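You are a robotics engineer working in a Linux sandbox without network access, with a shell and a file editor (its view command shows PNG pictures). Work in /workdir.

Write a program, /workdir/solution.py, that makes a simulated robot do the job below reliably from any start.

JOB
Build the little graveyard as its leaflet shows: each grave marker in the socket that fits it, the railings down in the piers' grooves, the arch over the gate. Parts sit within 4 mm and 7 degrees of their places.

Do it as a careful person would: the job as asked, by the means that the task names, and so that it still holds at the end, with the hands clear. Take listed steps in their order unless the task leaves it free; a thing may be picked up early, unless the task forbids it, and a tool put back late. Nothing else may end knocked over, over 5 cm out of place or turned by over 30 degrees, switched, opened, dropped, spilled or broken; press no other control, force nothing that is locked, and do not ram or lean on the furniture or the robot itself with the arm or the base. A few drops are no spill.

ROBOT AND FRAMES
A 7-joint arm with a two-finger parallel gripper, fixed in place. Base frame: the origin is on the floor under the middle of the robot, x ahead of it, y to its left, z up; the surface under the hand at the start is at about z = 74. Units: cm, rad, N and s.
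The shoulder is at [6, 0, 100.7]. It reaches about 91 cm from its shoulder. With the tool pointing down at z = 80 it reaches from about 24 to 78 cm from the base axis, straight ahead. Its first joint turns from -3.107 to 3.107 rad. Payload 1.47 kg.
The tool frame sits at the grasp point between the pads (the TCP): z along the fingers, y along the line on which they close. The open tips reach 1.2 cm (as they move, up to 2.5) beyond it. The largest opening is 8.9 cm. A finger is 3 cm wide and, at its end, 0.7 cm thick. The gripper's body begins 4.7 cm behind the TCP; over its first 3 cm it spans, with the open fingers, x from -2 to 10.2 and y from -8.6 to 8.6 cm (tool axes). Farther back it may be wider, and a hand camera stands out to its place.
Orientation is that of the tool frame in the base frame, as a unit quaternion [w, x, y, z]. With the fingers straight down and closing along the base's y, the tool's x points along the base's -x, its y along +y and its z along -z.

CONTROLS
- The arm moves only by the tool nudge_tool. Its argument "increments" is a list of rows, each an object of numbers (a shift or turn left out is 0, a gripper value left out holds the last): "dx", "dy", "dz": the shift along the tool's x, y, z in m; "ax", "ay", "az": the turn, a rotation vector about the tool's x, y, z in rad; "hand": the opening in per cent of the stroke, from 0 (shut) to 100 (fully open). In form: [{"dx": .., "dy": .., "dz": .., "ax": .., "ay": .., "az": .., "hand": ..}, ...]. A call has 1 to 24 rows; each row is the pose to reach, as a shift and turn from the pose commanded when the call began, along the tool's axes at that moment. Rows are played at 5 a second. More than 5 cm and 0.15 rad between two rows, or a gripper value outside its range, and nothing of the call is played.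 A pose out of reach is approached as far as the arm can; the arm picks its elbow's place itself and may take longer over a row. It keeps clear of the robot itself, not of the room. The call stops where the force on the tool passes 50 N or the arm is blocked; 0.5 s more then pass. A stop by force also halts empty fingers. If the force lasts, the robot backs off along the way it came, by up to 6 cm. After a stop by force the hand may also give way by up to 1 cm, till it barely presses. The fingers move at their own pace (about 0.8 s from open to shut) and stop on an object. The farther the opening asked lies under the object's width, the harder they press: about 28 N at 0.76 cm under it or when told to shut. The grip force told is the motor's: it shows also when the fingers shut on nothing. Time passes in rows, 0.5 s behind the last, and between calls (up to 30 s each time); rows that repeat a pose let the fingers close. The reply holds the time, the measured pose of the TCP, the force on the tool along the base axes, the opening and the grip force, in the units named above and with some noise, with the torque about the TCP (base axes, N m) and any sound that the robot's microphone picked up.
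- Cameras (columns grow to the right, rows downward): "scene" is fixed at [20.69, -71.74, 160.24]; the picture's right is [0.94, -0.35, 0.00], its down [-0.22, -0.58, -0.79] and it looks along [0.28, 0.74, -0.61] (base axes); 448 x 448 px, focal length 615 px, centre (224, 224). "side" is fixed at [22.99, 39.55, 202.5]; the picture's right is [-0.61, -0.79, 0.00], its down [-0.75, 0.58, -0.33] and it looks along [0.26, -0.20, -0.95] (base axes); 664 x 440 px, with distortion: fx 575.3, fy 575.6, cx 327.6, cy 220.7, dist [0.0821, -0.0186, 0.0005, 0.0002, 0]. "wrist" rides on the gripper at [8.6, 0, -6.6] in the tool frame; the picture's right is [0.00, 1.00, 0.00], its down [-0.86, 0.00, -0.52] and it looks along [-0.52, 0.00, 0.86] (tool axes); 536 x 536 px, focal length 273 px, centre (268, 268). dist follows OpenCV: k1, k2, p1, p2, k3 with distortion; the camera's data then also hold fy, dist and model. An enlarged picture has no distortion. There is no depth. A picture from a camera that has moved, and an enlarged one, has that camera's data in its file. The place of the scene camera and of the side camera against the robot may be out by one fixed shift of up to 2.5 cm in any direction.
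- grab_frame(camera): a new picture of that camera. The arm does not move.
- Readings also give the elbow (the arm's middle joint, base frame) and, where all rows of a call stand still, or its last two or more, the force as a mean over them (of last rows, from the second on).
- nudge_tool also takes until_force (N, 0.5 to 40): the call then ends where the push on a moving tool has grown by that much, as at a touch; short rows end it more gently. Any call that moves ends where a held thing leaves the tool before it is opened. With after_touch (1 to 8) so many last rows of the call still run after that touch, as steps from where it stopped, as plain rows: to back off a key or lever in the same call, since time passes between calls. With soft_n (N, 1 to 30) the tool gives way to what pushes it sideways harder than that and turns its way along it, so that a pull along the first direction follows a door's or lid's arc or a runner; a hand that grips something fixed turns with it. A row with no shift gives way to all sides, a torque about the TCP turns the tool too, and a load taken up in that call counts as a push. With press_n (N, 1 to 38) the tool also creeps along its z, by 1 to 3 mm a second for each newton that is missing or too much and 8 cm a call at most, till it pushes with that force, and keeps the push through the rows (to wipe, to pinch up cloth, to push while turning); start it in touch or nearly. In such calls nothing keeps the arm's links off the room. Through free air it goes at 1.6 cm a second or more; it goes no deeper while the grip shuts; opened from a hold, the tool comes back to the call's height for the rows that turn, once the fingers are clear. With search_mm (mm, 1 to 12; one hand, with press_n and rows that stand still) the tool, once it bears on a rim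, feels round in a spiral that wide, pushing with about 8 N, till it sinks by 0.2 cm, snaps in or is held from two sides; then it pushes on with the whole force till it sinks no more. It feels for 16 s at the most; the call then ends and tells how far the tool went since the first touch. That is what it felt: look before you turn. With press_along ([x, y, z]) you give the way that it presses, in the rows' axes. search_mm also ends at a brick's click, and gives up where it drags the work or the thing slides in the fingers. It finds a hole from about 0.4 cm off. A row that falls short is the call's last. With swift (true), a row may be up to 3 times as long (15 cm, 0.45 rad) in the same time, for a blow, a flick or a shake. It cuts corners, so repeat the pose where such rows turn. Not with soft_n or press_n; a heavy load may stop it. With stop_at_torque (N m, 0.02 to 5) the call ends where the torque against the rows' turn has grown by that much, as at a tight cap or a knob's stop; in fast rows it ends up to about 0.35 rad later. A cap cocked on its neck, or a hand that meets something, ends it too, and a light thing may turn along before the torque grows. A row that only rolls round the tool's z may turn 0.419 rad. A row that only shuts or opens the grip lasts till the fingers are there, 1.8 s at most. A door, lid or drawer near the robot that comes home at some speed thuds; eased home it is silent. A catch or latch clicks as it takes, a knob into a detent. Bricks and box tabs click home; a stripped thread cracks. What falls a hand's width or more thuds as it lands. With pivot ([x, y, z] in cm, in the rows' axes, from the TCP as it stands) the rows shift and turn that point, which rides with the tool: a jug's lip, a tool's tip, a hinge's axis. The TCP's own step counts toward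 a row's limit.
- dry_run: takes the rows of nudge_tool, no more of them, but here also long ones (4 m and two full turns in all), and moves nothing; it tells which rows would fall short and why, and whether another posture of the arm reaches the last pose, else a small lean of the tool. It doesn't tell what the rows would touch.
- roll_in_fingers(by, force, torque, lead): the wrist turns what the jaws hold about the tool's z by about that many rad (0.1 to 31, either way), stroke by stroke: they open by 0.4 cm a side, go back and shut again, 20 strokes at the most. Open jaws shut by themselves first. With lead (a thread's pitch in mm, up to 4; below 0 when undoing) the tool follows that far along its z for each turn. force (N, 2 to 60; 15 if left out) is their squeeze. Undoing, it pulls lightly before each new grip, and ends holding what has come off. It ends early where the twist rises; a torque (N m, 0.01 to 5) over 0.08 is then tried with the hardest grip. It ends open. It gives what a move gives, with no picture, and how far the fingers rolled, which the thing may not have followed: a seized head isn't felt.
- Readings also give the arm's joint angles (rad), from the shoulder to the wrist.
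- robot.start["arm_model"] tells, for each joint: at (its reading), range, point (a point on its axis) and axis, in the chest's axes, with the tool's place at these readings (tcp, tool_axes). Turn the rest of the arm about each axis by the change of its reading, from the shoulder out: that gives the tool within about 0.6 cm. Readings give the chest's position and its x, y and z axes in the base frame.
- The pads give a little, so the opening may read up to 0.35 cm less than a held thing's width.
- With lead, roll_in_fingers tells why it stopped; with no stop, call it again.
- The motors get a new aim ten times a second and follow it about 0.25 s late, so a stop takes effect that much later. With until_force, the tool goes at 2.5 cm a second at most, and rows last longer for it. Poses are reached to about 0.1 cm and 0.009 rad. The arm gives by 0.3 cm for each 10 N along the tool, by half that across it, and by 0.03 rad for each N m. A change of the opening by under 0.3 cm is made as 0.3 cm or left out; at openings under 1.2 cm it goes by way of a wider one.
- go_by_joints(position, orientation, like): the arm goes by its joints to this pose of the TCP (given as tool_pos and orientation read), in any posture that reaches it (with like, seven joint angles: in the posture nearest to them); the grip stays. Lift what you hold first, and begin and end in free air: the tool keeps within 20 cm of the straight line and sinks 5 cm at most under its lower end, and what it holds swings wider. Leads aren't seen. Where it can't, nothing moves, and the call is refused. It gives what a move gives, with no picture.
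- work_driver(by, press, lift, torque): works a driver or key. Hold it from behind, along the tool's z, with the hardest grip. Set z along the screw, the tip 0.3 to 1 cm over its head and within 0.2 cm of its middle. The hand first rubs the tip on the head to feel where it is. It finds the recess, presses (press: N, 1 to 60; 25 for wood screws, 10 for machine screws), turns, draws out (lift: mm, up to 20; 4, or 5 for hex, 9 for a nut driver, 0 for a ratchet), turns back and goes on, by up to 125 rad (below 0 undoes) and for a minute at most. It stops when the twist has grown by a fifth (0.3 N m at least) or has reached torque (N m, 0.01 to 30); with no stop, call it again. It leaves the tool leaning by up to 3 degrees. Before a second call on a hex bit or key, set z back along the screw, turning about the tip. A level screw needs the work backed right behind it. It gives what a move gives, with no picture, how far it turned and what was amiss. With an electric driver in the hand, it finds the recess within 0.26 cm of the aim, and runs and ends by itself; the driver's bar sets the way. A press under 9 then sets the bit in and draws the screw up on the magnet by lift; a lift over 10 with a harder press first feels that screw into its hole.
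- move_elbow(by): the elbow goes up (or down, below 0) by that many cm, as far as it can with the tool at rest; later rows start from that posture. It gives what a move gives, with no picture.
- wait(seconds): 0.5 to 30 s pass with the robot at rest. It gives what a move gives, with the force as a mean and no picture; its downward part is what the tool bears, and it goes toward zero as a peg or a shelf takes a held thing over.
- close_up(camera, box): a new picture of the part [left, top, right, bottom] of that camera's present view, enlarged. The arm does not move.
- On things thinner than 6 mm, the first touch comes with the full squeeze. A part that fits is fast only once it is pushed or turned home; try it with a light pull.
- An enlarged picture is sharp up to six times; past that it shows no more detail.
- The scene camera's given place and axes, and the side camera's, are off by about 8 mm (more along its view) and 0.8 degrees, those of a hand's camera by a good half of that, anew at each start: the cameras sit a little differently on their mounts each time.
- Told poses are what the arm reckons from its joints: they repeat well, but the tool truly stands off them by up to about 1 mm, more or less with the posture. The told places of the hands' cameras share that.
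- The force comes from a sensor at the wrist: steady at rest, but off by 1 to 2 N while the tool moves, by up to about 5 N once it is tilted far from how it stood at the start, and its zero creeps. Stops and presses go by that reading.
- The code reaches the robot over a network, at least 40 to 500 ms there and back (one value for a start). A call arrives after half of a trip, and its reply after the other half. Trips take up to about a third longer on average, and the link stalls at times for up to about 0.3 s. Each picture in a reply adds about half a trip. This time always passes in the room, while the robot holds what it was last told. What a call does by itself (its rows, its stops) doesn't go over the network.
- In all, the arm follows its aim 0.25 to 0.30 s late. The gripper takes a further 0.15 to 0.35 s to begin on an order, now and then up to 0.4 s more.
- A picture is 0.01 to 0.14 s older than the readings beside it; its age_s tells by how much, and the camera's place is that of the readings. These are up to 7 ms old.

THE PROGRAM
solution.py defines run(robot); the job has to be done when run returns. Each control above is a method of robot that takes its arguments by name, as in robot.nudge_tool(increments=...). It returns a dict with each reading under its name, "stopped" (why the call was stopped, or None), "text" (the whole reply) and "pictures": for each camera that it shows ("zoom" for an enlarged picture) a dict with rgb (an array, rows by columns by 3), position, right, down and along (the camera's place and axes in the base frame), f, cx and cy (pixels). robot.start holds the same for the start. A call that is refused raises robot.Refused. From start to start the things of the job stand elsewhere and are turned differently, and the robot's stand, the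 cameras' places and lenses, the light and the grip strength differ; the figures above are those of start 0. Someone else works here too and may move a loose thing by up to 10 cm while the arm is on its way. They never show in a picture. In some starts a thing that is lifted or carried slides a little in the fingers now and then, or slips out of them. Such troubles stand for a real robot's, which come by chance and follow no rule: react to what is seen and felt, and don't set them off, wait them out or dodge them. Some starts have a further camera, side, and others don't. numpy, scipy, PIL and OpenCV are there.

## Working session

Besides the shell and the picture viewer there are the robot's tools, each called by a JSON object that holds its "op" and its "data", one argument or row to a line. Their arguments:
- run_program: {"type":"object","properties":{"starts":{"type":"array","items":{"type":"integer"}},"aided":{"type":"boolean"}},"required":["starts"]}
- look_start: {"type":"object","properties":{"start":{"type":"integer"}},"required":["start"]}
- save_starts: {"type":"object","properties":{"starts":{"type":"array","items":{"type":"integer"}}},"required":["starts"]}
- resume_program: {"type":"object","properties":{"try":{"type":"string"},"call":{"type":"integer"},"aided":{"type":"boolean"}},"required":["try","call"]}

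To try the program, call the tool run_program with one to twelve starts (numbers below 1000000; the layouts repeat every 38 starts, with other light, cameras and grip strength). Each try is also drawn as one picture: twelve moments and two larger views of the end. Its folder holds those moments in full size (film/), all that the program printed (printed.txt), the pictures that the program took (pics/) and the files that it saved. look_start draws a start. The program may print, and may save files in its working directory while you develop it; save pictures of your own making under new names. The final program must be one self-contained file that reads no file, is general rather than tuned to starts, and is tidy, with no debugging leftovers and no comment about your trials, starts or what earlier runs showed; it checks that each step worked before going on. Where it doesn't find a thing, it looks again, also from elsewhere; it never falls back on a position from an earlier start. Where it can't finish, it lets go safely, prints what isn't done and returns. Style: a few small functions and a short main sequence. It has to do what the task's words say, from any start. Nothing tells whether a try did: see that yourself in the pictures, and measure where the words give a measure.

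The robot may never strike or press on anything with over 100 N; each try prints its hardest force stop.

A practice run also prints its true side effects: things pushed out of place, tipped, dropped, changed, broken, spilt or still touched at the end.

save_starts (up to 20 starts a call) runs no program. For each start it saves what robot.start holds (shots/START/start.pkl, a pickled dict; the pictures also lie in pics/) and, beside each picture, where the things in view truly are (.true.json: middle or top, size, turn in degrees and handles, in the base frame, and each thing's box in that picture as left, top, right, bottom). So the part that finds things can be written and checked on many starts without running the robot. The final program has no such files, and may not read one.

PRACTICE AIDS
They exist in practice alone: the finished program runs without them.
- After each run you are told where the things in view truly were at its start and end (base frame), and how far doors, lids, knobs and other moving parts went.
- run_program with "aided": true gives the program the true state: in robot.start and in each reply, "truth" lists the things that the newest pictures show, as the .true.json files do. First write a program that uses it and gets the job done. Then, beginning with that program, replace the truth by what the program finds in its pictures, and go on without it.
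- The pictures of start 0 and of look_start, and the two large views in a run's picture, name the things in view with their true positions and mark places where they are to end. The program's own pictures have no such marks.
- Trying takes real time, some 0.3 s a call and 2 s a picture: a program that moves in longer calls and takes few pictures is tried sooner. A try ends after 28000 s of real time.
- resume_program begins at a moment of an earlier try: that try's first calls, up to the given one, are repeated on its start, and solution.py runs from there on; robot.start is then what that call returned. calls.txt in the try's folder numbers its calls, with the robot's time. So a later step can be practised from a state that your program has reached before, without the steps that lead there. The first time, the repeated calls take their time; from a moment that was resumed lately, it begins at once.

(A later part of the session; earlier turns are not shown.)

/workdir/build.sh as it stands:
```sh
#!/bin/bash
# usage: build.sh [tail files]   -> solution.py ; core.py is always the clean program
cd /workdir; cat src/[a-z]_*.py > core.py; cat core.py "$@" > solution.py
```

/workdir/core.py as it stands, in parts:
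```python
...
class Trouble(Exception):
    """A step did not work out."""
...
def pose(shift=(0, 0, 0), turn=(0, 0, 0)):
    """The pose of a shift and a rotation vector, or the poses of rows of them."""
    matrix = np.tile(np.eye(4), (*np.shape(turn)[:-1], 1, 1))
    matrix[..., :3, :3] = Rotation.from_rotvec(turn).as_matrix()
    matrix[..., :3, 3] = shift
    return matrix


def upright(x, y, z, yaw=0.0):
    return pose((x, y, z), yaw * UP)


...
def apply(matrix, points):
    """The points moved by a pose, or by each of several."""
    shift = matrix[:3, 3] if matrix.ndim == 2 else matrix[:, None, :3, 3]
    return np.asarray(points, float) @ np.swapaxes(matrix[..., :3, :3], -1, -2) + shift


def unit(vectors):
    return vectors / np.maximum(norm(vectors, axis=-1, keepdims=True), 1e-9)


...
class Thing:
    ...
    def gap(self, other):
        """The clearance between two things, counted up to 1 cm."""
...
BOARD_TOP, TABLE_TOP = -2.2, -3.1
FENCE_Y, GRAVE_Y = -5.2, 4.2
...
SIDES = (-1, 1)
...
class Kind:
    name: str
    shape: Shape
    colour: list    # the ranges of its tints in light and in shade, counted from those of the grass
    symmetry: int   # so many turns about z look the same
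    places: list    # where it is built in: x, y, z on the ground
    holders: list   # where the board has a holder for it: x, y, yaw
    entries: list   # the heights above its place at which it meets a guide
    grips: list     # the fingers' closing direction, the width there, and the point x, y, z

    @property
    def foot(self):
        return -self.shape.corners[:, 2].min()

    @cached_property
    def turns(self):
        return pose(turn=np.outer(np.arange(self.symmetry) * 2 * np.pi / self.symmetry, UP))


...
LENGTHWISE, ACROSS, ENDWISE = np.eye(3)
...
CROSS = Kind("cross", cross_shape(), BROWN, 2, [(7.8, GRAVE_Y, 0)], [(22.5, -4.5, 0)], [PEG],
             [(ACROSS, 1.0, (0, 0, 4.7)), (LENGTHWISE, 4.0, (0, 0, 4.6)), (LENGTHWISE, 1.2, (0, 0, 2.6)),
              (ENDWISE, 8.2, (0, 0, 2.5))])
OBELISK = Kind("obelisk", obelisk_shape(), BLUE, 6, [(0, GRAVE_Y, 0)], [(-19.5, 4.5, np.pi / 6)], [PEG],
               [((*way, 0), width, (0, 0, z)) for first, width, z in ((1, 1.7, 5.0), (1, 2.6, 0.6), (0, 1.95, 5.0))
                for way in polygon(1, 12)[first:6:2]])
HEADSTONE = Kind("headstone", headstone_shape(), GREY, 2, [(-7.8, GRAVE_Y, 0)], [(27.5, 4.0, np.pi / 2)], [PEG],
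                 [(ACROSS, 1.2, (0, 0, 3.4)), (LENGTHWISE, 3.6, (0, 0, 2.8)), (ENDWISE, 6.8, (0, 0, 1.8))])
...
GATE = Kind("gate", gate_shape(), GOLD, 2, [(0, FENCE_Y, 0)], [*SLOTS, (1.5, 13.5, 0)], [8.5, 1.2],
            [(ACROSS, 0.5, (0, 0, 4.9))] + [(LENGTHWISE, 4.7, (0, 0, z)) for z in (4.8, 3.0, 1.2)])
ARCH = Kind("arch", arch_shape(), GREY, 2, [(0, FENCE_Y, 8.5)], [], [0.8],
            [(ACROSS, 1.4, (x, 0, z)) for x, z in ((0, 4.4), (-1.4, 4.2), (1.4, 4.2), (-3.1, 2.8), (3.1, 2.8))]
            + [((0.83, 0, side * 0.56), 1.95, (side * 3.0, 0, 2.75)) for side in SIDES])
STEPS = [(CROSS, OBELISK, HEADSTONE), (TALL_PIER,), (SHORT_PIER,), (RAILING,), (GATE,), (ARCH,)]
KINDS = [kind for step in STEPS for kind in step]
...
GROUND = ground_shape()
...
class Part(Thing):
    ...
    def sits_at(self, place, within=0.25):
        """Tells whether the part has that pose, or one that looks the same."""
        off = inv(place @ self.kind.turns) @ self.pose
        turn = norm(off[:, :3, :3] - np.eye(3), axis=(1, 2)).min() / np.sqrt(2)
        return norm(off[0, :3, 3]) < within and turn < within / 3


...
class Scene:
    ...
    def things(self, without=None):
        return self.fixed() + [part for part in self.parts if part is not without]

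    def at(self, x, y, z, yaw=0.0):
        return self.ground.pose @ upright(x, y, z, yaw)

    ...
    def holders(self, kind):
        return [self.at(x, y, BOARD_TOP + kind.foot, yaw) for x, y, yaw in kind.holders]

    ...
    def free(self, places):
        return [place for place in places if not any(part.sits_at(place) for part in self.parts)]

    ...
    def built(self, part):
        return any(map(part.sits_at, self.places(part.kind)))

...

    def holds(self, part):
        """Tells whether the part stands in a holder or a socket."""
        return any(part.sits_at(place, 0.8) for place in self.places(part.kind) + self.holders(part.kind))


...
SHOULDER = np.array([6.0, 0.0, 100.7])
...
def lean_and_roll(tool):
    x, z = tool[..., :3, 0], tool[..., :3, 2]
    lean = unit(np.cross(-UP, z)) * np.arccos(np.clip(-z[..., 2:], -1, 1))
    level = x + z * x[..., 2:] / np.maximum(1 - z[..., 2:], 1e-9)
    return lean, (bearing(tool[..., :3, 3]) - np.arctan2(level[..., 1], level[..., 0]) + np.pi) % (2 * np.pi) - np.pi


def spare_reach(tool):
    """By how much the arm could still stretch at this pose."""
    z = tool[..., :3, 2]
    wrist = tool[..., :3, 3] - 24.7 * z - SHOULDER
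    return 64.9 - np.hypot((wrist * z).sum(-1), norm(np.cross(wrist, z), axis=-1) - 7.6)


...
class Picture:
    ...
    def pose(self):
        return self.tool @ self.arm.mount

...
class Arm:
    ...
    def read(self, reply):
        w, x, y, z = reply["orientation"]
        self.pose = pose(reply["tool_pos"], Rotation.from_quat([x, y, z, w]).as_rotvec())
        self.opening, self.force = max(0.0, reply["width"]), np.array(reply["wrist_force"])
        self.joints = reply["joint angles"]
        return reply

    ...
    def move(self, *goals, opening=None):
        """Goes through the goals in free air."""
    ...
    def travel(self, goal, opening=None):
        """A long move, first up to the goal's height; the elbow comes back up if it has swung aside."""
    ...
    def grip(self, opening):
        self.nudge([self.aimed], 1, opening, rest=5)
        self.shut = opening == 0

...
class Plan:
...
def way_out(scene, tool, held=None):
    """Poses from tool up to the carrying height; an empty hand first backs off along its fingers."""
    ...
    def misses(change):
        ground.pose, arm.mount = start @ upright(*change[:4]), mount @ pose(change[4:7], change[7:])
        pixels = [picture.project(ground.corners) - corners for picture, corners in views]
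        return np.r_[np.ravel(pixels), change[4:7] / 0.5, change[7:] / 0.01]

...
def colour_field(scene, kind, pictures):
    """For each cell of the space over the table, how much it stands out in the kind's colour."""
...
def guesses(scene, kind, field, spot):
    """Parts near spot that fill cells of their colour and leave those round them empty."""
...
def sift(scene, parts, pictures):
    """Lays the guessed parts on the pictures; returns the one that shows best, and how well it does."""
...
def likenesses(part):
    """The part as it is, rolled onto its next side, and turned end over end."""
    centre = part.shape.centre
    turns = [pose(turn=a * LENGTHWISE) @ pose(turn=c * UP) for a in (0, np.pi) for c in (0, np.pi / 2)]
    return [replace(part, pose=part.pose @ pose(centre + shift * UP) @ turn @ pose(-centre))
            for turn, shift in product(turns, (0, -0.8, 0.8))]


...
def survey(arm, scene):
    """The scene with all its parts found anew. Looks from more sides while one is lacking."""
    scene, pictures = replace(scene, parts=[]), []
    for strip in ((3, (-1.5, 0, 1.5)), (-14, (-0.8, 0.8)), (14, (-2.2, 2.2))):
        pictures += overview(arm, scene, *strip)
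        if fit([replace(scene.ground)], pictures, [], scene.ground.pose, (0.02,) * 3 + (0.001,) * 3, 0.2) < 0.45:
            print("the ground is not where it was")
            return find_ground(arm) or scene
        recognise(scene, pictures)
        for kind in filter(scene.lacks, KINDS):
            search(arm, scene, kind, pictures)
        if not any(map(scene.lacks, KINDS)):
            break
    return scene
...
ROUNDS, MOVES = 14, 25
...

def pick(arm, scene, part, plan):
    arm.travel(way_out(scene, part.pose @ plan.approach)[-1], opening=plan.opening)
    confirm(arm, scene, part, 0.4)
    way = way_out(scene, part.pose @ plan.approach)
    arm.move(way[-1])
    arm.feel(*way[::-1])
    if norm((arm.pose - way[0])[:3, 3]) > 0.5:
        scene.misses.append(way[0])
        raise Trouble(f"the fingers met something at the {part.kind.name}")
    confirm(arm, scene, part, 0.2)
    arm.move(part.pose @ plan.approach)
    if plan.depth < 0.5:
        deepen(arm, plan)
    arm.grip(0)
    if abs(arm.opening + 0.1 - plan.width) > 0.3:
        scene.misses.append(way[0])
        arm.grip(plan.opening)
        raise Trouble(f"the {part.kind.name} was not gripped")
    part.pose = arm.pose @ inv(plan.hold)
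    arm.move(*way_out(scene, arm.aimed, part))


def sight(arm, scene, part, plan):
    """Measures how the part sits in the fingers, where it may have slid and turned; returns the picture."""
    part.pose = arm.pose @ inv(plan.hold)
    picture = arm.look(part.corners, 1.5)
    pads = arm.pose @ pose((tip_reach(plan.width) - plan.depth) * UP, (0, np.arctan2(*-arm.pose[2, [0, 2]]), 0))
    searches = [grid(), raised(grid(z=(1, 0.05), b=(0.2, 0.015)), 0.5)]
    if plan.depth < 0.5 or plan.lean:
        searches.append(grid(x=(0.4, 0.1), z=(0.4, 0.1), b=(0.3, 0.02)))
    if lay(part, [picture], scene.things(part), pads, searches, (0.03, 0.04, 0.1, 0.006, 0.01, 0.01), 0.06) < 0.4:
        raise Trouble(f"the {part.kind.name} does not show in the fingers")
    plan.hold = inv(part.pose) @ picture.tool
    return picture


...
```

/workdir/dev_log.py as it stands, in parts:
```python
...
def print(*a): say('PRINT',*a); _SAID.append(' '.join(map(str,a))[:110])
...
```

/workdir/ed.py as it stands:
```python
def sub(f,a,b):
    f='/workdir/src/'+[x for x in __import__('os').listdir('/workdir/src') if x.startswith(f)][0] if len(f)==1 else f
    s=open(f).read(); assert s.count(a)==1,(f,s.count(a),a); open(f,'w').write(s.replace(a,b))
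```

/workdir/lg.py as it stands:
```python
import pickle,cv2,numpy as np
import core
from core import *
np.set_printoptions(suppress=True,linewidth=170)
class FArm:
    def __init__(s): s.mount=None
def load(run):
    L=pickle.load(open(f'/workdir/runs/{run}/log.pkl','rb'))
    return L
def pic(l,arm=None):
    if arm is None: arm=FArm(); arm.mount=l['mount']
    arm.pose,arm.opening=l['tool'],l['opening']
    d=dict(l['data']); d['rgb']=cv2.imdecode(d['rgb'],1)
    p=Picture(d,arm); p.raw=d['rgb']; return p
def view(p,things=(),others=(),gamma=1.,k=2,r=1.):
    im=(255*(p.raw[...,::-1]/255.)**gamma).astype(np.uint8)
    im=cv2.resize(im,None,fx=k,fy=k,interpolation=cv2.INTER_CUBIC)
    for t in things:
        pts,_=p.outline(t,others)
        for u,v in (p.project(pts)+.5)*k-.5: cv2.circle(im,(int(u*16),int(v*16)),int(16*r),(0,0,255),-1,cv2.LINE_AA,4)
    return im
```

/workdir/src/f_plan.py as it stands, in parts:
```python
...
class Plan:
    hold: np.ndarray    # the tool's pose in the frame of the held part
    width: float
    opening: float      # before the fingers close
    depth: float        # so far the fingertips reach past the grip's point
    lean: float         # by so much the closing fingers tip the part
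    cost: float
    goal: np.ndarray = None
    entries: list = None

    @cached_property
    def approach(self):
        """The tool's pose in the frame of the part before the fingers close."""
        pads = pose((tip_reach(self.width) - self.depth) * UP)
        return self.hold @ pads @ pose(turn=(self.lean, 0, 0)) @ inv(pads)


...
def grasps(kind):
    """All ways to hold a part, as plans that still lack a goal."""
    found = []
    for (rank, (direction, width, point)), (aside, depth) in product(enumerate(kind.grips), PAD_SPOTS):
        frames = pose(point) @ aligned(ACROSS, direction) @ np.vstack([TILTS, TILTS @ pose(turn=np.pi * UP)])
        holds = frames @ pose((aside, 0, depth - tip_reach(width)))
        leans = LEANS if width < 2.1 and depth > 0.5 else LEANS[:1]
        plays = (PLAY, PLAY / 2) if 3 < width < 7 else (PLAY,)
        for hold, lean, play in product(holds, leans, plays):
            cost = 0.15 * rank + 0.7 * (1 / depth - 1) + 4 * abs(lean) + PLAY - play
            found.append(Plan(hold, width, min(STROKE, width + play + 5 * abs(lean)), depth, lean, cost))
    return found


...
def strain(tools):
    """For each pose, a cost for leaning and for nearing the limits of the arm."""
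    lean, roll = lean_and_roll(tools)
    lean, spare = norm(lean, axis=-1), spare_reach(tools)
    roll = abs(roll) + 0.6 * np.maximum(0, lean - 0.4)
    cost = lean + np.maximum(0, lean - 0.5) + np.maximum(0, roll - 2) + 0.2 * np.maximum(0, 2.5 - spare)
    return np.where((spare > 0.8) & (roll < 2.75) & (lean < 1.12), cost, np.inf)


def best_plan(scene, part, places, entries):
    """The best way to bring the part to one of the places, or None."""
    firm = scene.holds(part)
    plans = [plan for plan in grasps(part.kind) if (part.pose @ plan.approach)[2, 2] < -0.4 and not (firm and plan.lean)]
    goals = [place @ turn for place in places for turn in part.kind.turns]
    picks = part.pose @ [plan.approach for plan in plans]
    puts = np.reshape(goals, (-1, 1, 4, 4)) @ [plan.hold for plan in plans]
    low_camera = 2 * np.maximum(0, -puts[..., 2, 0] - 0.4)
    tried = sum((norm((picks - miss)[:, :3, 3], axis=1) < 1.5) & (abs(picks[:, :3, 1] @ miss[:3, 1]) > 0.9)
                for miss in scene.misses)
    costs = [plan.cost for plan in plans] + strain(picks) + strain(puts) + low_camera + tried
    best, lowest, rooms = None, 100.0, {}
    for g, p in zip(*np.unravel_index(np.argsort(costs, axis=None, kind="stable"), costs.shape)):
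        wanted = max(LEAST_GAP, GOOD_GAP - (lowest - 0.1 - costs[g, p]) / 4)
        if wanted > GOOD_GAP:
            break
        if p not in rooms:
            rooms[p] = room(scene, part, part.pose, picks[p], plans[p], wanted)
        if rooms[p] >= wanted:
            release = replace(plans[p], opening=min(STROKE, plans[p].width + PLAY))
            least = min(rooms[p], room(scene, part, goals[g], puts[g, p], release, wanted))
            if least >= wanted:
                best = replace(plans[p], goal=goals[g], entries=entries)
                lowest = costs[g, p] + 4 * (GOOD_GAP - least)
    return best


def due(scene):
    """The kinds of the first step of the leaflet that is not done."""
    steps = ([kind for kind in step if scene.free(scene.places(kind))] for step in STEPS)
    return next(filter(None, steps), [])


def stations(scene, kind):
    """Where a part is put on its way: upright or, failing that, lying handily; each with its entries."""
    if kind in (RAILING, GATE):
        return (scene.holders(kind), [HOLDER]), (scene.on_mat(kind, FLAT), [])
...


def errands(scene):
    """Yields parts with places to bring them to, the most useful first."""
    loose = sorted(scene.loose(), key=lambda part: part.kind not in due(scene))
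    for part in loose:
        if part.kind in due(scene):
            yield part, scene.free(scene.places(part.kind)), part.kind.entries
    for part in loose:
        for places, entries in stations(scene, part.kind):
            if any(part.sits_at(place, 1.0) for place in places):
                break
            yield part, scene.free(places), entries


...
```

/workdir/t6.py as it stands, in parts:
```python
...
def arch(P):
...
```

```bash
cd /workdir && python - <<'EOF'
from ed import sub
sub('b','''    grips: list     # the fingers' closing direction, the width there, and the point x, y, z
''','''    grips: list     # the fingers' closing direction, the width there, and the point x, y, z
    rough: int = 0  # so many of the last grips are only good for setting the part down
''')
sub('b','''(side * 3.0, 0, 2.75)) for side in SIDES])
STEPS = [(CROSS, OBELISK, HEADSTONE), (TALL''','''(side * 3.0, 0, 2.75)) for side in SIDES], rough=2)
MARKERS = (CROSS, OBELISK, HEADSTONE)
STEPS = [MARKERS, (TALL''')
sub('b','''    def holds(self, part):''','''    def fenced(self, part):
        """Tells whether the part is within the graveyard."""
        x, y, _ = apply(inv(self.ground.pose), part.centre)
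        return abs(x) < 13 and FENCE_Y - 1 < y < 8

    def holds(self, part):''')
sub('c','''def spare_reach(tool):
    """By how much the arm could still stretch at this pose."""
    z = tool[..., :3, 2]
    wrist = tool[..., :3, 3] - 24.7 * z - SHOULDER
''','''def wrist_at(tool):
    """The place of the wrist, counted from the shoulder."""
    return tool[..., :3, 3] - 24.7 * tool[..., :3, 2] - SHOULDER


def spare_reach(tool):
    """By how much the arm could still stretch at this pose."""
    z, wrist = tool[..., :3, 2], wrist_at(tool)
''')
sub('f','''    cost: float
    goal''','''    rough: bool
    cost: float
    goal''')
sub('f','''        for hold, lean, play in product(holds, leans, plays):
''','''        rough = rank >= len(kind.grips) - kind.rough
        for hold, lean, play in product(holds, leans, plays):
''')
sub('f','depth, lean, cost))','depth, lean, rough, cost))')
sub('f','''    cost = lean + np.maximum(0, lean - 0.5) + np.maximum(0, roll - 2) + 0.2 * np.maximum(0, 2.5 - spare)
''','''    cramped = 22 - norm(wrist_at(tools)[..., :2], axis=-1)
    cost = lean + np.maximum(0, [lean - 0.5, roll - 2, 0.2 * (2.5 - spare), 0.15 * cramped]).sum(0)
''')
sub('f','''    """The best way to bring the part to one of the places, or None."""
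    firm = scene.holds(part)
    plans = [plan for plan in grasps(part.kind) if (part.pose @ plan.approach)[2, 2] < -0.4 and not (firm and plan.lean)]
    goals = [place @ turn for place in places for turn in part.kind.turns]
''','''    """The best way to bring the part to a free one of the places, or None."""
    firm = scene.holds(part)
    plans = [plan for plan in grasps(part.kind)
             if (part.pose @ plan.approach)[2, 2] < -0.4 and not (firm and plan.lean) and not (entries and plan.rough)]
    goals = [place @ turn for place in scene.free(places) for turn in part.kind.turns]
''')
f=open('src/f_plan.py').read(); i=f.index('def errands')
f=f[:i]+'''def way_in(scene, part):
    """The plan that builds the part in, if it is due and there is one."""
    return part.kind in due(scene) and best_plan(scene, part, scene.places(part.kind), part.kind.entries)


def way_aside(scene, part):
    """The plan that puts the part where it is handier, if there is one."""
    for places, entries in stations(scene, part.kind):
        if any(part.sits_at(place, 1.0) for place in places):
            break
        if plan := best_plan(scene, part, places, entries):
            return plan


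def errands(scene):
    """Yields parts with their plans, the most pressing first.

    A part that has fallen into the graveyard comes first; a marker that bars the way to it is lifted out.
    """
    loose = sorted(scene.loose(), key=lambda part: part.kind not in due(scene))
    markers = [part for part in scene.parts if part.kind in MARKERS and part not in loose]
    bare = replace(scene, parts=[part for part in scene.parts if part not in markers])
    for part in filter(scene.fenced, loose):
        yield part, way_in(scene, part) or way_aside(scene, part)
        if markers and way_aside(bare, part):
            for marker in sorted(markers, key=lambda marker: norm(marker.centre - part.centre)):
                yield marker, way_aside(scene, marker)
    for way, part in product((way_in, way_aside), loose):
        yield part, way(scene, part)


def next_move(scene):
    for part, plan in errands(scene):
        if plan:
            return part, plan
    raise Trouble("no part that is due can be taken")
'''
open('src/f_plan.py','w').write(f)
sub('h','''def pick(arm, scene, part, plan):
''','''def pick(arm, scene, part, plan):
    """Takes the part and lifts it; the grasp counts as a miss till the fingers hold it."""
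    scene.misses.append(part.pose @ plan.approach)
''')
sub('h','''> 0.5:
        scene.misses.append(way[0])
''','''> 0.5:
''')
sub('h','''        scene.misses.append(way[0])
''','')
sub('h','''    part.pose = arm.pose @ inv(plan.hold)
    arm.move(*way_out''','''    scene.misses.pop()
    part.pose = arm.pose @ inv(plan.hold)
    arm.move(*way_out''')
sub('h','''[-1])
    sight(arm, scene, part, plan)
''','''[-1])
    if not plan.rough:
        sight(arm, scene, part, plan)
''')
sub('g','0.2) < 0.45:','0.2) < 0.35:')
EOF
./build.sh; export OMP_NUM_THREADS=1; python t27.py > o1.txt 2>&1; awk '/^ /{c[$1]++} END{for(k in c)print k,c[k]}' o1.txt; grep -A3 arch o1.txt | cut -c1-140
cat > t40.py <<'EOF'
# whole planned sequences from the logged stuck scenes and from synthetic ones
from lg import *
import sys,time
K={k.name:k for k in KINDS}
def play(sc):
    out=[]
    for _ in range(MOVES):
        if not due(sc): return out+['done']
        try: part,plan=next_move(sc)
        except Trouble: return out+['STUCK']
        part.pose=plan.goal
        out.append(part.kind.name[:3]+('' if sc.built(part) else '>'+str((inv(sc.ground.pose)@plan.goal)[:2,3].round().astype(int))+('B' if plan.goal[2,2]>.9 else 'D')+f' w{plan.width} d{plan.depth}'))
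    return out+['LOOP']
if __name__=='__main__':
  for run in ('017_start45','017_start50'):
    L=load(run); g,grass,n,parts=[l for l in L if 'scene' in l][-1]['scene']
    sc=Scene(Thing(GROUND,g),grass,[Part(K[n].shape,p,K[n]) for n,p in parts],[])
    T={'017_start45':[(ARCH,None)],'017_start50':[(GATE,None),(ARCH,None)]}[run]
    for k,_ in T:
        ex=[l for l in L if 'examine' in l['who']]
        for j in range(len(ex)-4,-1,-4):
            arm=FArm(); arm.mount=ex[j]['mount']; P=[pic(l,arm) for l in ex[j:j+4]]
            t=[t for t in ex[j]['truth'] if t['name']=={ARCH:'gate arch',GATE:'graveyard gate'}[k]]
            if not t: continue
            spot=np.array(t[0]['centre']); f=colour_field(sc,k,P)
            p,s=sift(sc,likenesses(sift(sc,guesses(sc,k,f,spot),P)[0]),P)
            if s>.52: sc.parts.append(p); break
    print(run,len(sc.parts),play(sc),flush=True)
EOF
python t40.py
```

```text
A 41
B 13
D 13
21 arch tilt 29 [ 3.2 -2.4  3.5]
     B w1.95 d0.17 tip0 pick lean 27 roll -0.4 cam -0.0 gap 0.34 put lean 47 roll -1.4 cam -0.5 gap 0.32 at [  0. -18.  -3.] 6s
     A w1.4 d1.0 tip0 pick lean 0 roll 0.2 cam -0.0 gap 0.65 put lean 0 roll -1.4 cam 0.0 gap 0.65 at [ 0. -5.  9.] 0s
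22 railing tilt 89 [-23.1  13.5  -1. ]
--
22 arch tilt 0 [19.2  9.6  1. ]
     A w1.4 d1.0 tip0 pick lean 0 roll -1.0 cam -0.0 gap 0.65 put lean 0 roll 1.3 cam -0.0 gap 0.65 at [ 0. -5.  8.] 0s
23 short pier tilt 0 [ 0.7 -4.8  4.1]
     A w2.0 d0.55 tip0 pick lean 0 roll 1.7 cam 0.0 gap 0.65 put lean 0 roll 2.0 cam 0.0 gap 0.65 at [-11.  -5.  -0.] 0s
--
27 arch tilt 0 [10.4 17.4  1. ]
     A w1.4 d1.0 tip0 pick lean 0 roll -0.6 cam 0.0 gap 0.65 put lean 0 roll 1.3 cam -0.0 gap 0.65 at [-0. -5.  8.] 0s
27 headstone tilt 90 [13.9  8.8 -0.4]
     D w6.8 d0.35 tip0 pick lean 12 roll 0.0 cam -0.2 gap 0.46 put lean 40 roll -0.6 cam 0.6 gap 0.41 at [ 10. -18.  -2.] 1s
--
29 arch tilt 0 [19.  14.5  1.1]
     A w1.4 d1.0 tip0 pick lean 0 roll 1.8 cam -0.0 gap 0.65 put lean 0 roll -1.8 cam -0.0 gap 0.65 at [ 0. -5.  9.] 0s
30 railing tilt 90 [-18.7   8.   -1.9]
     B w6.5 d0.17 tip0 pick lean 30 roll -2.6 cam -0.5 gap 0.37 put lean 60 roll 0.6 cam 0.9 gap 0.46 at [-22.  14.  -2.] 1s
017_start45 11 ['STUCK']
017_start50 11 ['obe>[-10 -18]B w1.7 d1.0', 'gat>[ 10 -18]D w4.7 d0.17', 'obe', 'gat>[-22  14]B w4.7 d0.17', 'gat', 'arc', 'done']
```

```bash
cd /workdir && python - <<'EOF'
from ed import sub
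sub('b','''            + [((0.83, 0, side * 0.56), 1.95, (side * 3.0, 0, 2.75)) for side in SIDES], rough=2)''','''            + [(LENGTHWISE, 2.0, (side * 3.6, 0, 0.7)) for side in SIDES]
            + [ring_grip(angle) for angle in np.radians([30, 150, 50, 130, 90])], rough=5)''')
sub('b','''def ground_shape():''','''def ring_grip(angle):
    """The grip from within and without on that stone of the arch."""
    way = unit(np.array([0.85 * np.cos(angle), 0, np.sin(angle)]))
    return way, 1.9, np.array([4.33 * np.cos(angle), 0, 1.3 + 3.68 * np.sin(angle)]) - 0.95 * way


def ground_shape():''')
EOF
./build.sh; cat > t41.py <<'EOF'
from t40 import *
rng=np.random.default_rng(int(sys.argv[1]))
def scene_for(k,g):
    sc=Scene(Thing(GROUND,g),None,[],[])
    step=[i for i,st in enumerate(STEPS) if k in st][0]
    for st in STEPS[:step]:
        for kk in st: sc.parts+=[Part(kk.shape,pl,kk) for pl in sc.places(kk)]
    if len(k.places)>1: sc.parts.append(Part(k.shape,sc.places(k)[rng.integers(2)],k))
    return sc
for kn in sys.argv[2:]:
  k=K[kn]
  for lo,hi,z,N in (([-11,-4],[11,6],0,8),([-30,-8],[30,20],BOARD_TOP,6),([-20,-24],[20,-12],TABLE_TOP,3)):
    n=0
    while n<N:
        g=upright(rng.choice([55.8,60.8]),rng.uniform(-18,17),77.1,-np.pi/2); sc=scene_for(k,g)
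        post=upright(0,0,0,rng.uniform(0,6.3))@pose(turn=(np.pi/2+.075*(k is ARCH),0,0))
        xy=rng.uniform(lo,hi); c=apply(post,k.shape.centre)
        part=Part(k.shape,sc.at(xy[0]-c[0],xy[1]-c[1],z+.03-Thing(k.shape,post).bottom)@post,k)
        if min(part.gap(o) for o in sc.things())<0.02: continue
        sc.parts.append(part); t0=time.time(); n+=1
        print(kn,xy.round(),[x for x in play(sc)],f'{time.time()-t0:.0f}s',flush=True)
EOF
export OMP_NUM_THREADS=1; (python t41.py 0 arch > o1.txt 2>&1 &) ; time python t41.py 1 arch > o2.txt 2>&1; sleep 20; cat o1.txt o2.txt
```

```text
arch [-3.  6.] ['obe>[  0 -18]B w1.7 d1.0', 'arc>[-10 -18]D w2.0 d0.55', 'obe', 'arc>[-10 -18]B w1.9 d0.35', 'arc', 'done'] 7s
arch [-2.  3.] ['obe>[  0 -18]B w1.7 d1.0', 'arc>[-10 -18]D w2.0 d0.55', 'obe', 'arc>[  0 -18]B w1.9 d0.35', 'arc', 'done'] 7s
arch [-8.  3.] ['arc>[  0 -18]D w2.0 d0.55', 'arc>[-10 -18]B w1.9 d0.35', 'arc', 'done'] 4s
arch [-5.  2.] ['hea>[  0 -18]B w1.2 d0.55', 'arc>[-10 -18]D w2.0 d0.55', 'hea', 'arc>[  0 -18]B w1.9 d0.35', 'arc', 'done'] 6s
arch [ 4. -1.] ['cro>[  0 -18]B w1.0 d1.0', 'arc>[-10 -18]D w2.0 d1.0', 'cro', 'arc>[  0 -18]B w1.9 d0.35', 'arc', 'done'] 5s
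arch [10.  4.] ['arc>[  0 -18]D w2.0 d0.55', 'arc>[  0 -18]B w1.9 d0.35', 'arc', 'done'] 4s
arch [-3. -1.] ['obe>[  0 -18]B w1.7 d1.0', 'arc>[-10 -18]D w2.0 d0.55', 'obe', 'arc>[  0 -18]B w1.9 d0.35', 'arc', 'done'] 6s
arch [6. 4.] ['cro>[  0 -18]B w1.0 d1.0', 'arc>[-10 -18]D w2.0 d0.55', 'cro', 'arc>[  0 -18]B w1.9 d0.35', 'arc', 'done'] 6s
arch [12. 15.] ['arc>[  0 -18]D w2.0 d0.55', 'arc>[-10 -18]B w1.9 d0.35', 'arc', 'done'] 6s
arch [30. 18.] ['arc>[  0 -18]D w2.0 d0.55', 'arc>[  0 -18]B w1.9 d0.35', 'arc', 'done'] 3s
arch [-25.   2.] ['arc>[  0 -18]D w2.0 d0.55', 'arc>[-10 -18]B w1.9 d0.35', 'arc', 'done'] 5s
arch [-18.  18.] ['arc>[  0 -18]B w1.9 d0.35', 'arc', 'done'] 1s
arch [20. 13.] ['arc>[  0 -18]D w2.0 d0.55', 'arc>[-10 -18]B w1.9 d0.35', 'arc', 'done'] 5s
arch [10. 13.] ['arc>[  0 -18]D w2.0 d0.55', 'arc>[  0 -18]B w1.9 d0.35', 'arc', 'done'] 3s
arch [ -3. -17.] ['arc>[  0 -18]B w1.9 d0.35', 'arc', 'done'] 2s
arch [  1. -18.] ['arc>[  0 -18]B w1.9 d0.35', 'arc', 'done'] 2s
arch [  8. -16.] ['arc>[  0 -18]B w1.9 d0.35', 'arc', 'done'] 2s
arch [10. -1.] ['arc>[-20 -18]D w1.9 d0.17', 'arc>[  0 -18]B w1.9 d0.35', 'arc', 'done'] 5s
arch [-5.  1.] ['hea>[  0 -18]B w1.2 d1.0', 'arc>[ 20 -18]D w1.9 d0.17', 'hea', 'arc>[  0 -18]B w1.9 d0.35', 'arc', 'done'] 7s
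arch [-3. -1.] ['obe>[  0 -18]B w1.7 d1.0', 'arc>[-10 -18]D w2.0 d0.5', 'obe', 'arc>[  0 -18]B w1.9 d0.35', 'arc', 'done'] 6s
arch [ 3. -0.] ['obe>[  0 -18]B w1.7 d1.0', 'arc>[-10 -18]D w2.0 d0.55', 'obe', 'arc>[  0 -18]B w1.9 d0.35', 'arc', 'done'] 5s
arch [-2. -1.] ['arc>[  0 -18]D w2.0 d1.0', 'arc>[  0 -18]B w1.9 d0.35', 'arc', 'done'] 3s
arch [-4. -0.] ['arc>[  0 -18]D w2.0 d0.5', 'arc>[-10 -18]B w1.9 d0.35', 'arc', 'done'] 4s
arch [11.  4.] ['cro>[  0 -18]B w1.0 d1.0', 'arc>[ 10 -18]B w1.9 d0.35', 'cro', 'arc', 'done'] 4s
arch [10. -1.] ['cro>[  0 -18]B w1.0 d1.0', 'arc>[-20 -18]D w1.9 d0.17', 'cro', 'arc>[  0 -18]B w1.9 d0.35', 'arc', 'done'] 6s
arch [-25.  19.] ['arc>[  0 -18]B w1.9 d0.35', 'arc', 'done'] 1s
arch [-3. 19.] ['arc>[  0 -18]D w2.0 d0.5', 'arc>[  0 -18]B w1.9 d0.35', 'arc', 'done'] 3s
arch [21. 18.] ['arc>[-10 -18]B w1.9 d0.35', 'arc', 'done'] 1s
arch [17. 18.] ['arc>[  0 -18]D w2.0 d0.55', 'arc>[  0 -18]B w1.9 d0.35', 'arc', 'done'] 5s
arch [29. -8.] ['arc>[  0 -18]B w1.9 d0.35', 'arc', 'done'] 3s
arch [ 5. 15.] ['arc>[  0 -18]D w2.0 d0.55', 'arc>[  0 -18]B w1.9 d0.35', 'arc', 'done'] 4s
arch [ 10. -22.] ['arc>[-10 -18]B w1.9 d0.35', 'arc', 'done'] 2s
arch [-13. -16.] ['arc>[-10 -18]B w1.9 d0.35', 'arc', 'done'] 3s
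arch [  1. -18.] ['arc>[  0 -18]D w2.0 d0.55', 'arc>[  0 -18]B w1.9 d0.35', 'arc', 'done'] 4s
real	1m3.989s
user	1m3.500s
sys	0m0.140s
```

```bash
cd /workdir && python - <<'EOF'
from ed import sub
sub('b',''' for z in (3.8, 2.6, 1.2)])''',''' for z in (3.8, 2.6, 1.2)]
               + [(ENDWISE, 5.05, (x, 0, 2.79)) for x in (0, -1.2, 1.2)], rough=3)''')
sub('b','''            [(ACROSS, 0.5, (0, 0, 4.9))] + [(LENGTHWISE, 4.7, (0, 0, z)) for z in (4.8, 3.0, 1.2)])''','''            [(ACROSS, 0.5, (0, 0, 4.9))] + [(LENGTHWISE, 4.7, (0, 0, z)) for z in (4.8, 3.0, 1.2)]
            + [(ENDWISE, 6.25, (0, 0, 3.39))], rough=1)''')
sub('f','''    @cached_property
    def approach''','''    def fits(self, opening):
        """Tells whether fingers that stop at this opening hold the part."""
        return 0.85 * self.width - 0.2 < opening < self.width + 0.2

    @cached_property
    def approach''')
sub('h','if abs(arm.opening + 0.1 - plan.width) > 0.3:','if not plan.fits(arm.opening):')
sub('h','if arm.opening < plan.width - 0.35:','if not plan.fits(arm.opening):')
EOF
./build.sh; sed -i 's/for lo,hi,z,N in .*/for lo,hi,z,N in (([-11,-4],[11,6],0,16),):/' t41.py; export OMP_NUM_THREADS=1; (python t41.py 0 railing > o1.txt 2>&1 &) ; time python t41.py 1 gate > o2.txt 2>&1; sleep 30; cat o1.txt o2.txt; grep -h "pick op 0" runs/01[5-7]*/log.txt | grep -o "w [0-9.]*" | sort | uniq -c | tr '\n' ' '
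```

```text
railing [-4.  0.] ['hea>[  0 -18]B w1.2 d1.0', 'obe>[-10 -18]B w1.7 d1.0', 'rai>[ 10 -18]D w6.5 d0.35', 'obe', 'hea', 'rai>[-22  14]B w6.5 d0.17', 'rai', 'STUCK'] 7s
railing [-4. -0.] ['hea>[  0 -18]B w1.2 d1.0', 'obe>[-10 -18]B w1.7 d1.0', 'rai>[-22  14]B w6.5 d0.17', 'obe', 'hea', 'rai', 'STUCK'] 3s
railing [-10.  -1.] ['hea>[  0 -18]B w1.2 d1.0', 'rai>[-20 -18]D w5.05 d0.2', 'hea', 'rai>[-22  14]B w6.5 d0.17', 'rai', 'STUCK'] 4s
railing [ 2. -1.] ['obe>[  0 -18]B w1.7 d1.0', 'rai>[-10 -18]D w6.5 d0.17', 'obe', 'rai>[-22  14]B w6.5 d0.17', 'rai', 'STUCK'] 4s
railing [10.  1.] ['rai>[  0 -18]D w6.5 d0.35', 'rai>[-22  14]B w6.5 d0.17', 'rai', 'STUCK'] 2s
railing [6. 0.] ['rai>[  0 -18]D w6.5 d0.35', 'rai>[-22  14]B w6.5 d0.17', 'rai', 'STUCK'] 1s
railing [-8. -1.] ['rai>[-10 -18]D w5.05 d0.2', 'rai>[-22  14]B w6.5 d0.17', 'rai', 'STUCK'] 2s
railing [ 1. -1.] ['obe>[  0 -18]B w1.7 d1.0', 'rai>[-20 -18]D w5.05 d0.17', 'obe', 'rai>[-22  14]B w6.5 d0.17', 'rai', 'STUCK'] 4s
railing [10. -0.] ['cro>[  0 -18]B w1.0 d1.0', 'rai>[-20 -18]D w5.05 d0.2', 'cro', 'rai>[-22  14]B w6.5 d0.17', 'rai', 'STUCK'] 3s
railing [6. 1.] ['rai>[  0 -18]D w6.5 d0.35', 'rai>[-22  14]B w6.5 d0.17', 'rai', 'STUCK'] 2s
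railing [-6. -0.] ['rai>[  0 -18]D w5.05 d0.2', 'rai>[-22  14]B w6.5 d0.17', 'rai', 'STUCK'] 2s
railing [-2.  0.] ['rai>[  0 -18]D w6.5 d0.35', 'rai>[-22  14]B w6.5 d0.17', 'rai', 'STUCK'] 1s
railing [5. 1.] ['cro>[  0 -18]B w1.0 d1.0', 'rai>[-22  14]B w6.5 d0.17', 'cro', 'rai', 'STUCK'] 1s
railing [ 9. -1.] ['cro>[  0 -18]B w1.0 d1.0', 'rai>[-20 -18]D w5.05 d0.17', 'cro', 'rai>[-22  14]B w6.5 d0.17', 'rai', 'STUCK'] 4s
railing [-7. -2.] ['rai>[  0 -18]D w6.5 d0.35', 'rai>[-22  14]B w6.5 d0.17', 'rai', 'STUCK'] 2s
railing [-4. -0.] ['rai>[  0 -18]D w5.05 d0.2', 'rai>[-22  14]B w6.5 d0.17', 'rai', 'STUCK'] 5s
gate [-5.  1.] ['gat>[  0 -18]D w6.25 d0.2', 'gat>[-22  14]B w4.7 d0.17', 'gat', 'STUCK'] 2s
gate [ 0. -3.] ['gat>[  0 -18]D w4.7 d0.35', 'gat>[-22  14]B w4.7 d0.17', 'gat', 'STUCK'] 1s
gate [-3. -1.] ['obe>[  0 -18]B w1.7 d1.0', 'hea>[-10 -18]B w1.2 d1.0', 'gat>[-20 -18]D w6.25 d0.17', 'obe', 'hea', 'gat>[-22  14]B w4.7 d0.17', 'gat', 'STUCK'] 6s
gate [ 1. -2.] ['STUCK'] 2s
gate [-9. -1.] ['gat>[  0 -18]D w6.25 d0.2', 'gat>[-22  14]B w4.7 d0.17', 'gat', 'STUCK'] 2s
gate [-8. -0.] ['gat>[  0 -18]D w6.25 d0.2', 'gat>[-22  14]B w4.7 d0.17', 'STUCK'] 13s
gate [-4. -1.] ['gat>[  0 -18]D w6.25 d0.2', 'gat>[-22  14]B w4.7 d0.17', 'gat', 'STUCK'] 2s
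gate [-7. -0.] ['gat>[  0 -18]D w6.25 d0.2', 'gat>[-22  14]B w4.7 d0.17', 'gat', 'STUCK'] 2s
gate [-4. -0.] ['gat>[  0 -18]D w4.7 d0.35', 'gat>[-22  14]B w4.7 d0.17', 'gat', 'STUCK'] 1s
gate [-2.  1.] ['gat>[  0 -18]D w6.25 d0.2', 'gat>[-22  14]B w4.7 d0.17', 'gat', 'STUCK'] 2s
gate [ 6. -1.] ['gat>[  0 -18]D w6.25 d0.17', 'gat>[-22  14]B w4.7 d0.17', 'gat', 'STUCK'] 2s
gate [-1.  0.] ['obe>[  0 -18]B w1.7 d1.0', 'gat>[-10 -18]D w4.7 d0.35', 'obe', 'gat>[-22  14]B w4.7 d0.17', 'STUCK'] 12s
gate [-1. -0.] ['STUCK'] 2s
gate [-1.  0.] ['obe>[  0 -18]B w1.7 d1.0', 'gat>[-22  14]B w4.7 d0.17', 'obe', 'gat', 'STUCK'] 1s
gate [5. 2.] ['cro>[  0 -18]B w1.0 d1.0', 'gat>[-10 -18]D w4.7 d0.35', 'cro', 'gat>[-22  14]B w4.7 d0.17', 'gat', 'STUCK'] 3s
gate [ 6. -1.] ['cro>[  0 -18]B w1.0 d1.0', 'obe>[-10 -18]B w1.7 d1.0', 'hea>[ 10 -18]B w1.2 d1.0', 'gat>[ 20 -18]D w4.7 d0.17', 'cro', 'obe', 'hea', 'gat>[-22  14]B w4.7 d0.17', 'gat', 'STUCK'] 8s
      7 w 0.38      17 w 0.39      24 w 0.40       8 w 0.41       3 w 0.42       1 w 0.48      11 w 0.99       8 w 1.00       6 w 1.01       6 w 1.19       9 w 1.20       2 w 1.21       4 w 1.22       2 w 1.39       9 w 1.40       6 w 1.41       7 w 1.63      11 w 1.64       3 w 1.65       2 w 1.66       1 w 1.68       3 w 1.69       9 w 1.98       9 w 1.99      41 w 2.00      22 w 2.01       5 w 2.02       2 w 3.59       5 w 3.60       7 w 4.00       1 w 4.41       1 w 4.44       2 w 4.67       4 w 4.68       1 w 4.72       1 w 4.73       2 w 6.44       2 w 6.45       2 w 8.16 
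real	1m1.332s
user	1m1.001s
sys	0m0.092s
```

```bash
cd /workdir && cat > t42.py <<'EOF'
from t40 import *
import glob,json,collections
G=collections.Counter()
for f in glob.glob('shots/*/pics/*.true.json')+glob.glob('shots/*/*.true.json'):
    T=json.load(open(f)); T=T if isinstance(T,list) else T.get('things',[])
    for t in T:
        if t.get('name')=='graveyard ground': G[(t['centre'][0],t['centre'][1],t['yaw'])]+=1
print(G)
for x,y,_ in sorted(G)+[(60.8,12,0),(60.8,17,0)]:
    g=upright(x,y,77.1,-np.pi/2); sc=Scene(Thing(GROUND,g),None,[],[])
    for st in STEPS[:4]:
        for kk in st: sc.parts+=[Part(kk.shape,pl,kk) for pl in sc.places(kk)]
    p=Part(GATE.shape,sc.holders(GATE)[0],GATE); sc.parts.append(p)
    pl=way_in(sc,p)
    print(x,y,pl and (pl.width,pl.depth,round(np.degrees(norm(lean_and_roll(p.pose@pl.approach)[0])))))
EOF
python t42.py
```

```text
Counter({(55.8, -3.0, -90.0): 33, (55.8, 7.0, -90.0): 12, (55.8, -13.0, -90.0): 12, (55.8, -8.0, -90.0): 9, (55.8, 17.0, -90.0): 9, (60.8, -13.0, -90.0): 6, (60.8, -8.0, -90.0): 6, (60.8, -18.0, -90.0): 6, (60.8, 2.0, -90.0): 3, (55.8, -23.0, -90.0): 3})
55.8 -23.0 (0.5, 1.0, 0)
55.8 -13.0 (0.5, 1.0, 0)
55.8 -8.0 (0.5, 1.0, 0)
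55.8 -3.0 (0.5, 1.0, 0)
55.8 7.0 (0.5, 1.0, 0)
55.8 17.0 None
60.8 -18.0 (0.5, 1.0, 0)
60.8 -13.0 (0.5, 1.0, 0)
60.8 -8.0 (0.5, 1.0, 0)
60.8 2.0 (0.5, 1.0, 10)
60.8 12 None
60.8 17 None
```

```bash
cd /workdir && python - <<'EOF'
from ed import sub
sub('f','''    for places, entries in stations(scene, part.kind):
        if any(part.sits_at(place, 1.0) for place in places):
            break
''','''    for places, entries in stations(scene, part.kind):
        if any(part.sits_at(place, 1.0) for place in places):
            nearer = [place for place in places if norm(place[:2, 3]) < norm(part.pose[:2, 3]) - 3]
            return best_plan(scene, part, nearer, entries)
''')
EOF
./build.sh; cat >> t42.py <<'EOF'
    if not pl: print(play(sc))
EOF
python t42.py | tail -9
cat > dev_drop3.py <<'EOF'


_put=put; _DR=[]
def put(arm,scene,part,plan):
    """practice only: let go of some parts low over the graveyard"""
    if not _DR:
        rng=np.random.default_rng(int(abs(scene.grass).sum()*1e6))
        _DR.extend([rng,[KINDS[i] for i in rng.choice(8,NDROP,replace=False,p=np.array(PDROP)/sum(PDROP))]])
    rng,todo=_DR
    if part.kind not in todo: return _put(arm,scene,part,plan)
    todo.remove(part.kind)
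    top=way_out(scene, plan.goal @ plan.hold, Thing(part.shape, plan.goal))[-1]
    arm.travel(pose((rng.uniform(3,6),rng.uniform(-4,4),0))@top@pose(turn=rng.normal(0,.12,3)))
    arm.grip(plan.width+1.5)
    raise Trouble('DROP')
NDROP=2; PDROP=[0,0,0,0,1,2,2,3]
EOF
./build.sh dev_log.py dev_drop3.py; python -c "import solution"
```

```text
['gat>[-10  13]B w4.7 d1.0', 'gat', 'STUCK']
60.8 -18.0 (0.5, 1.0, 0)
60.8 -13.0 (0.5, 1.0, 0)
60.8 -8.0 (0.5, 1.0, 0)
60.8 2.0 (0.5, 1.0, 10)
60.8 12 None
['gat>[-10  14]B w4.7 d1.0', 'gat', 'STUCK']
60.8 17 None
['gat>[-10  13]B w4.7 d1.0', 'STUCK']
```

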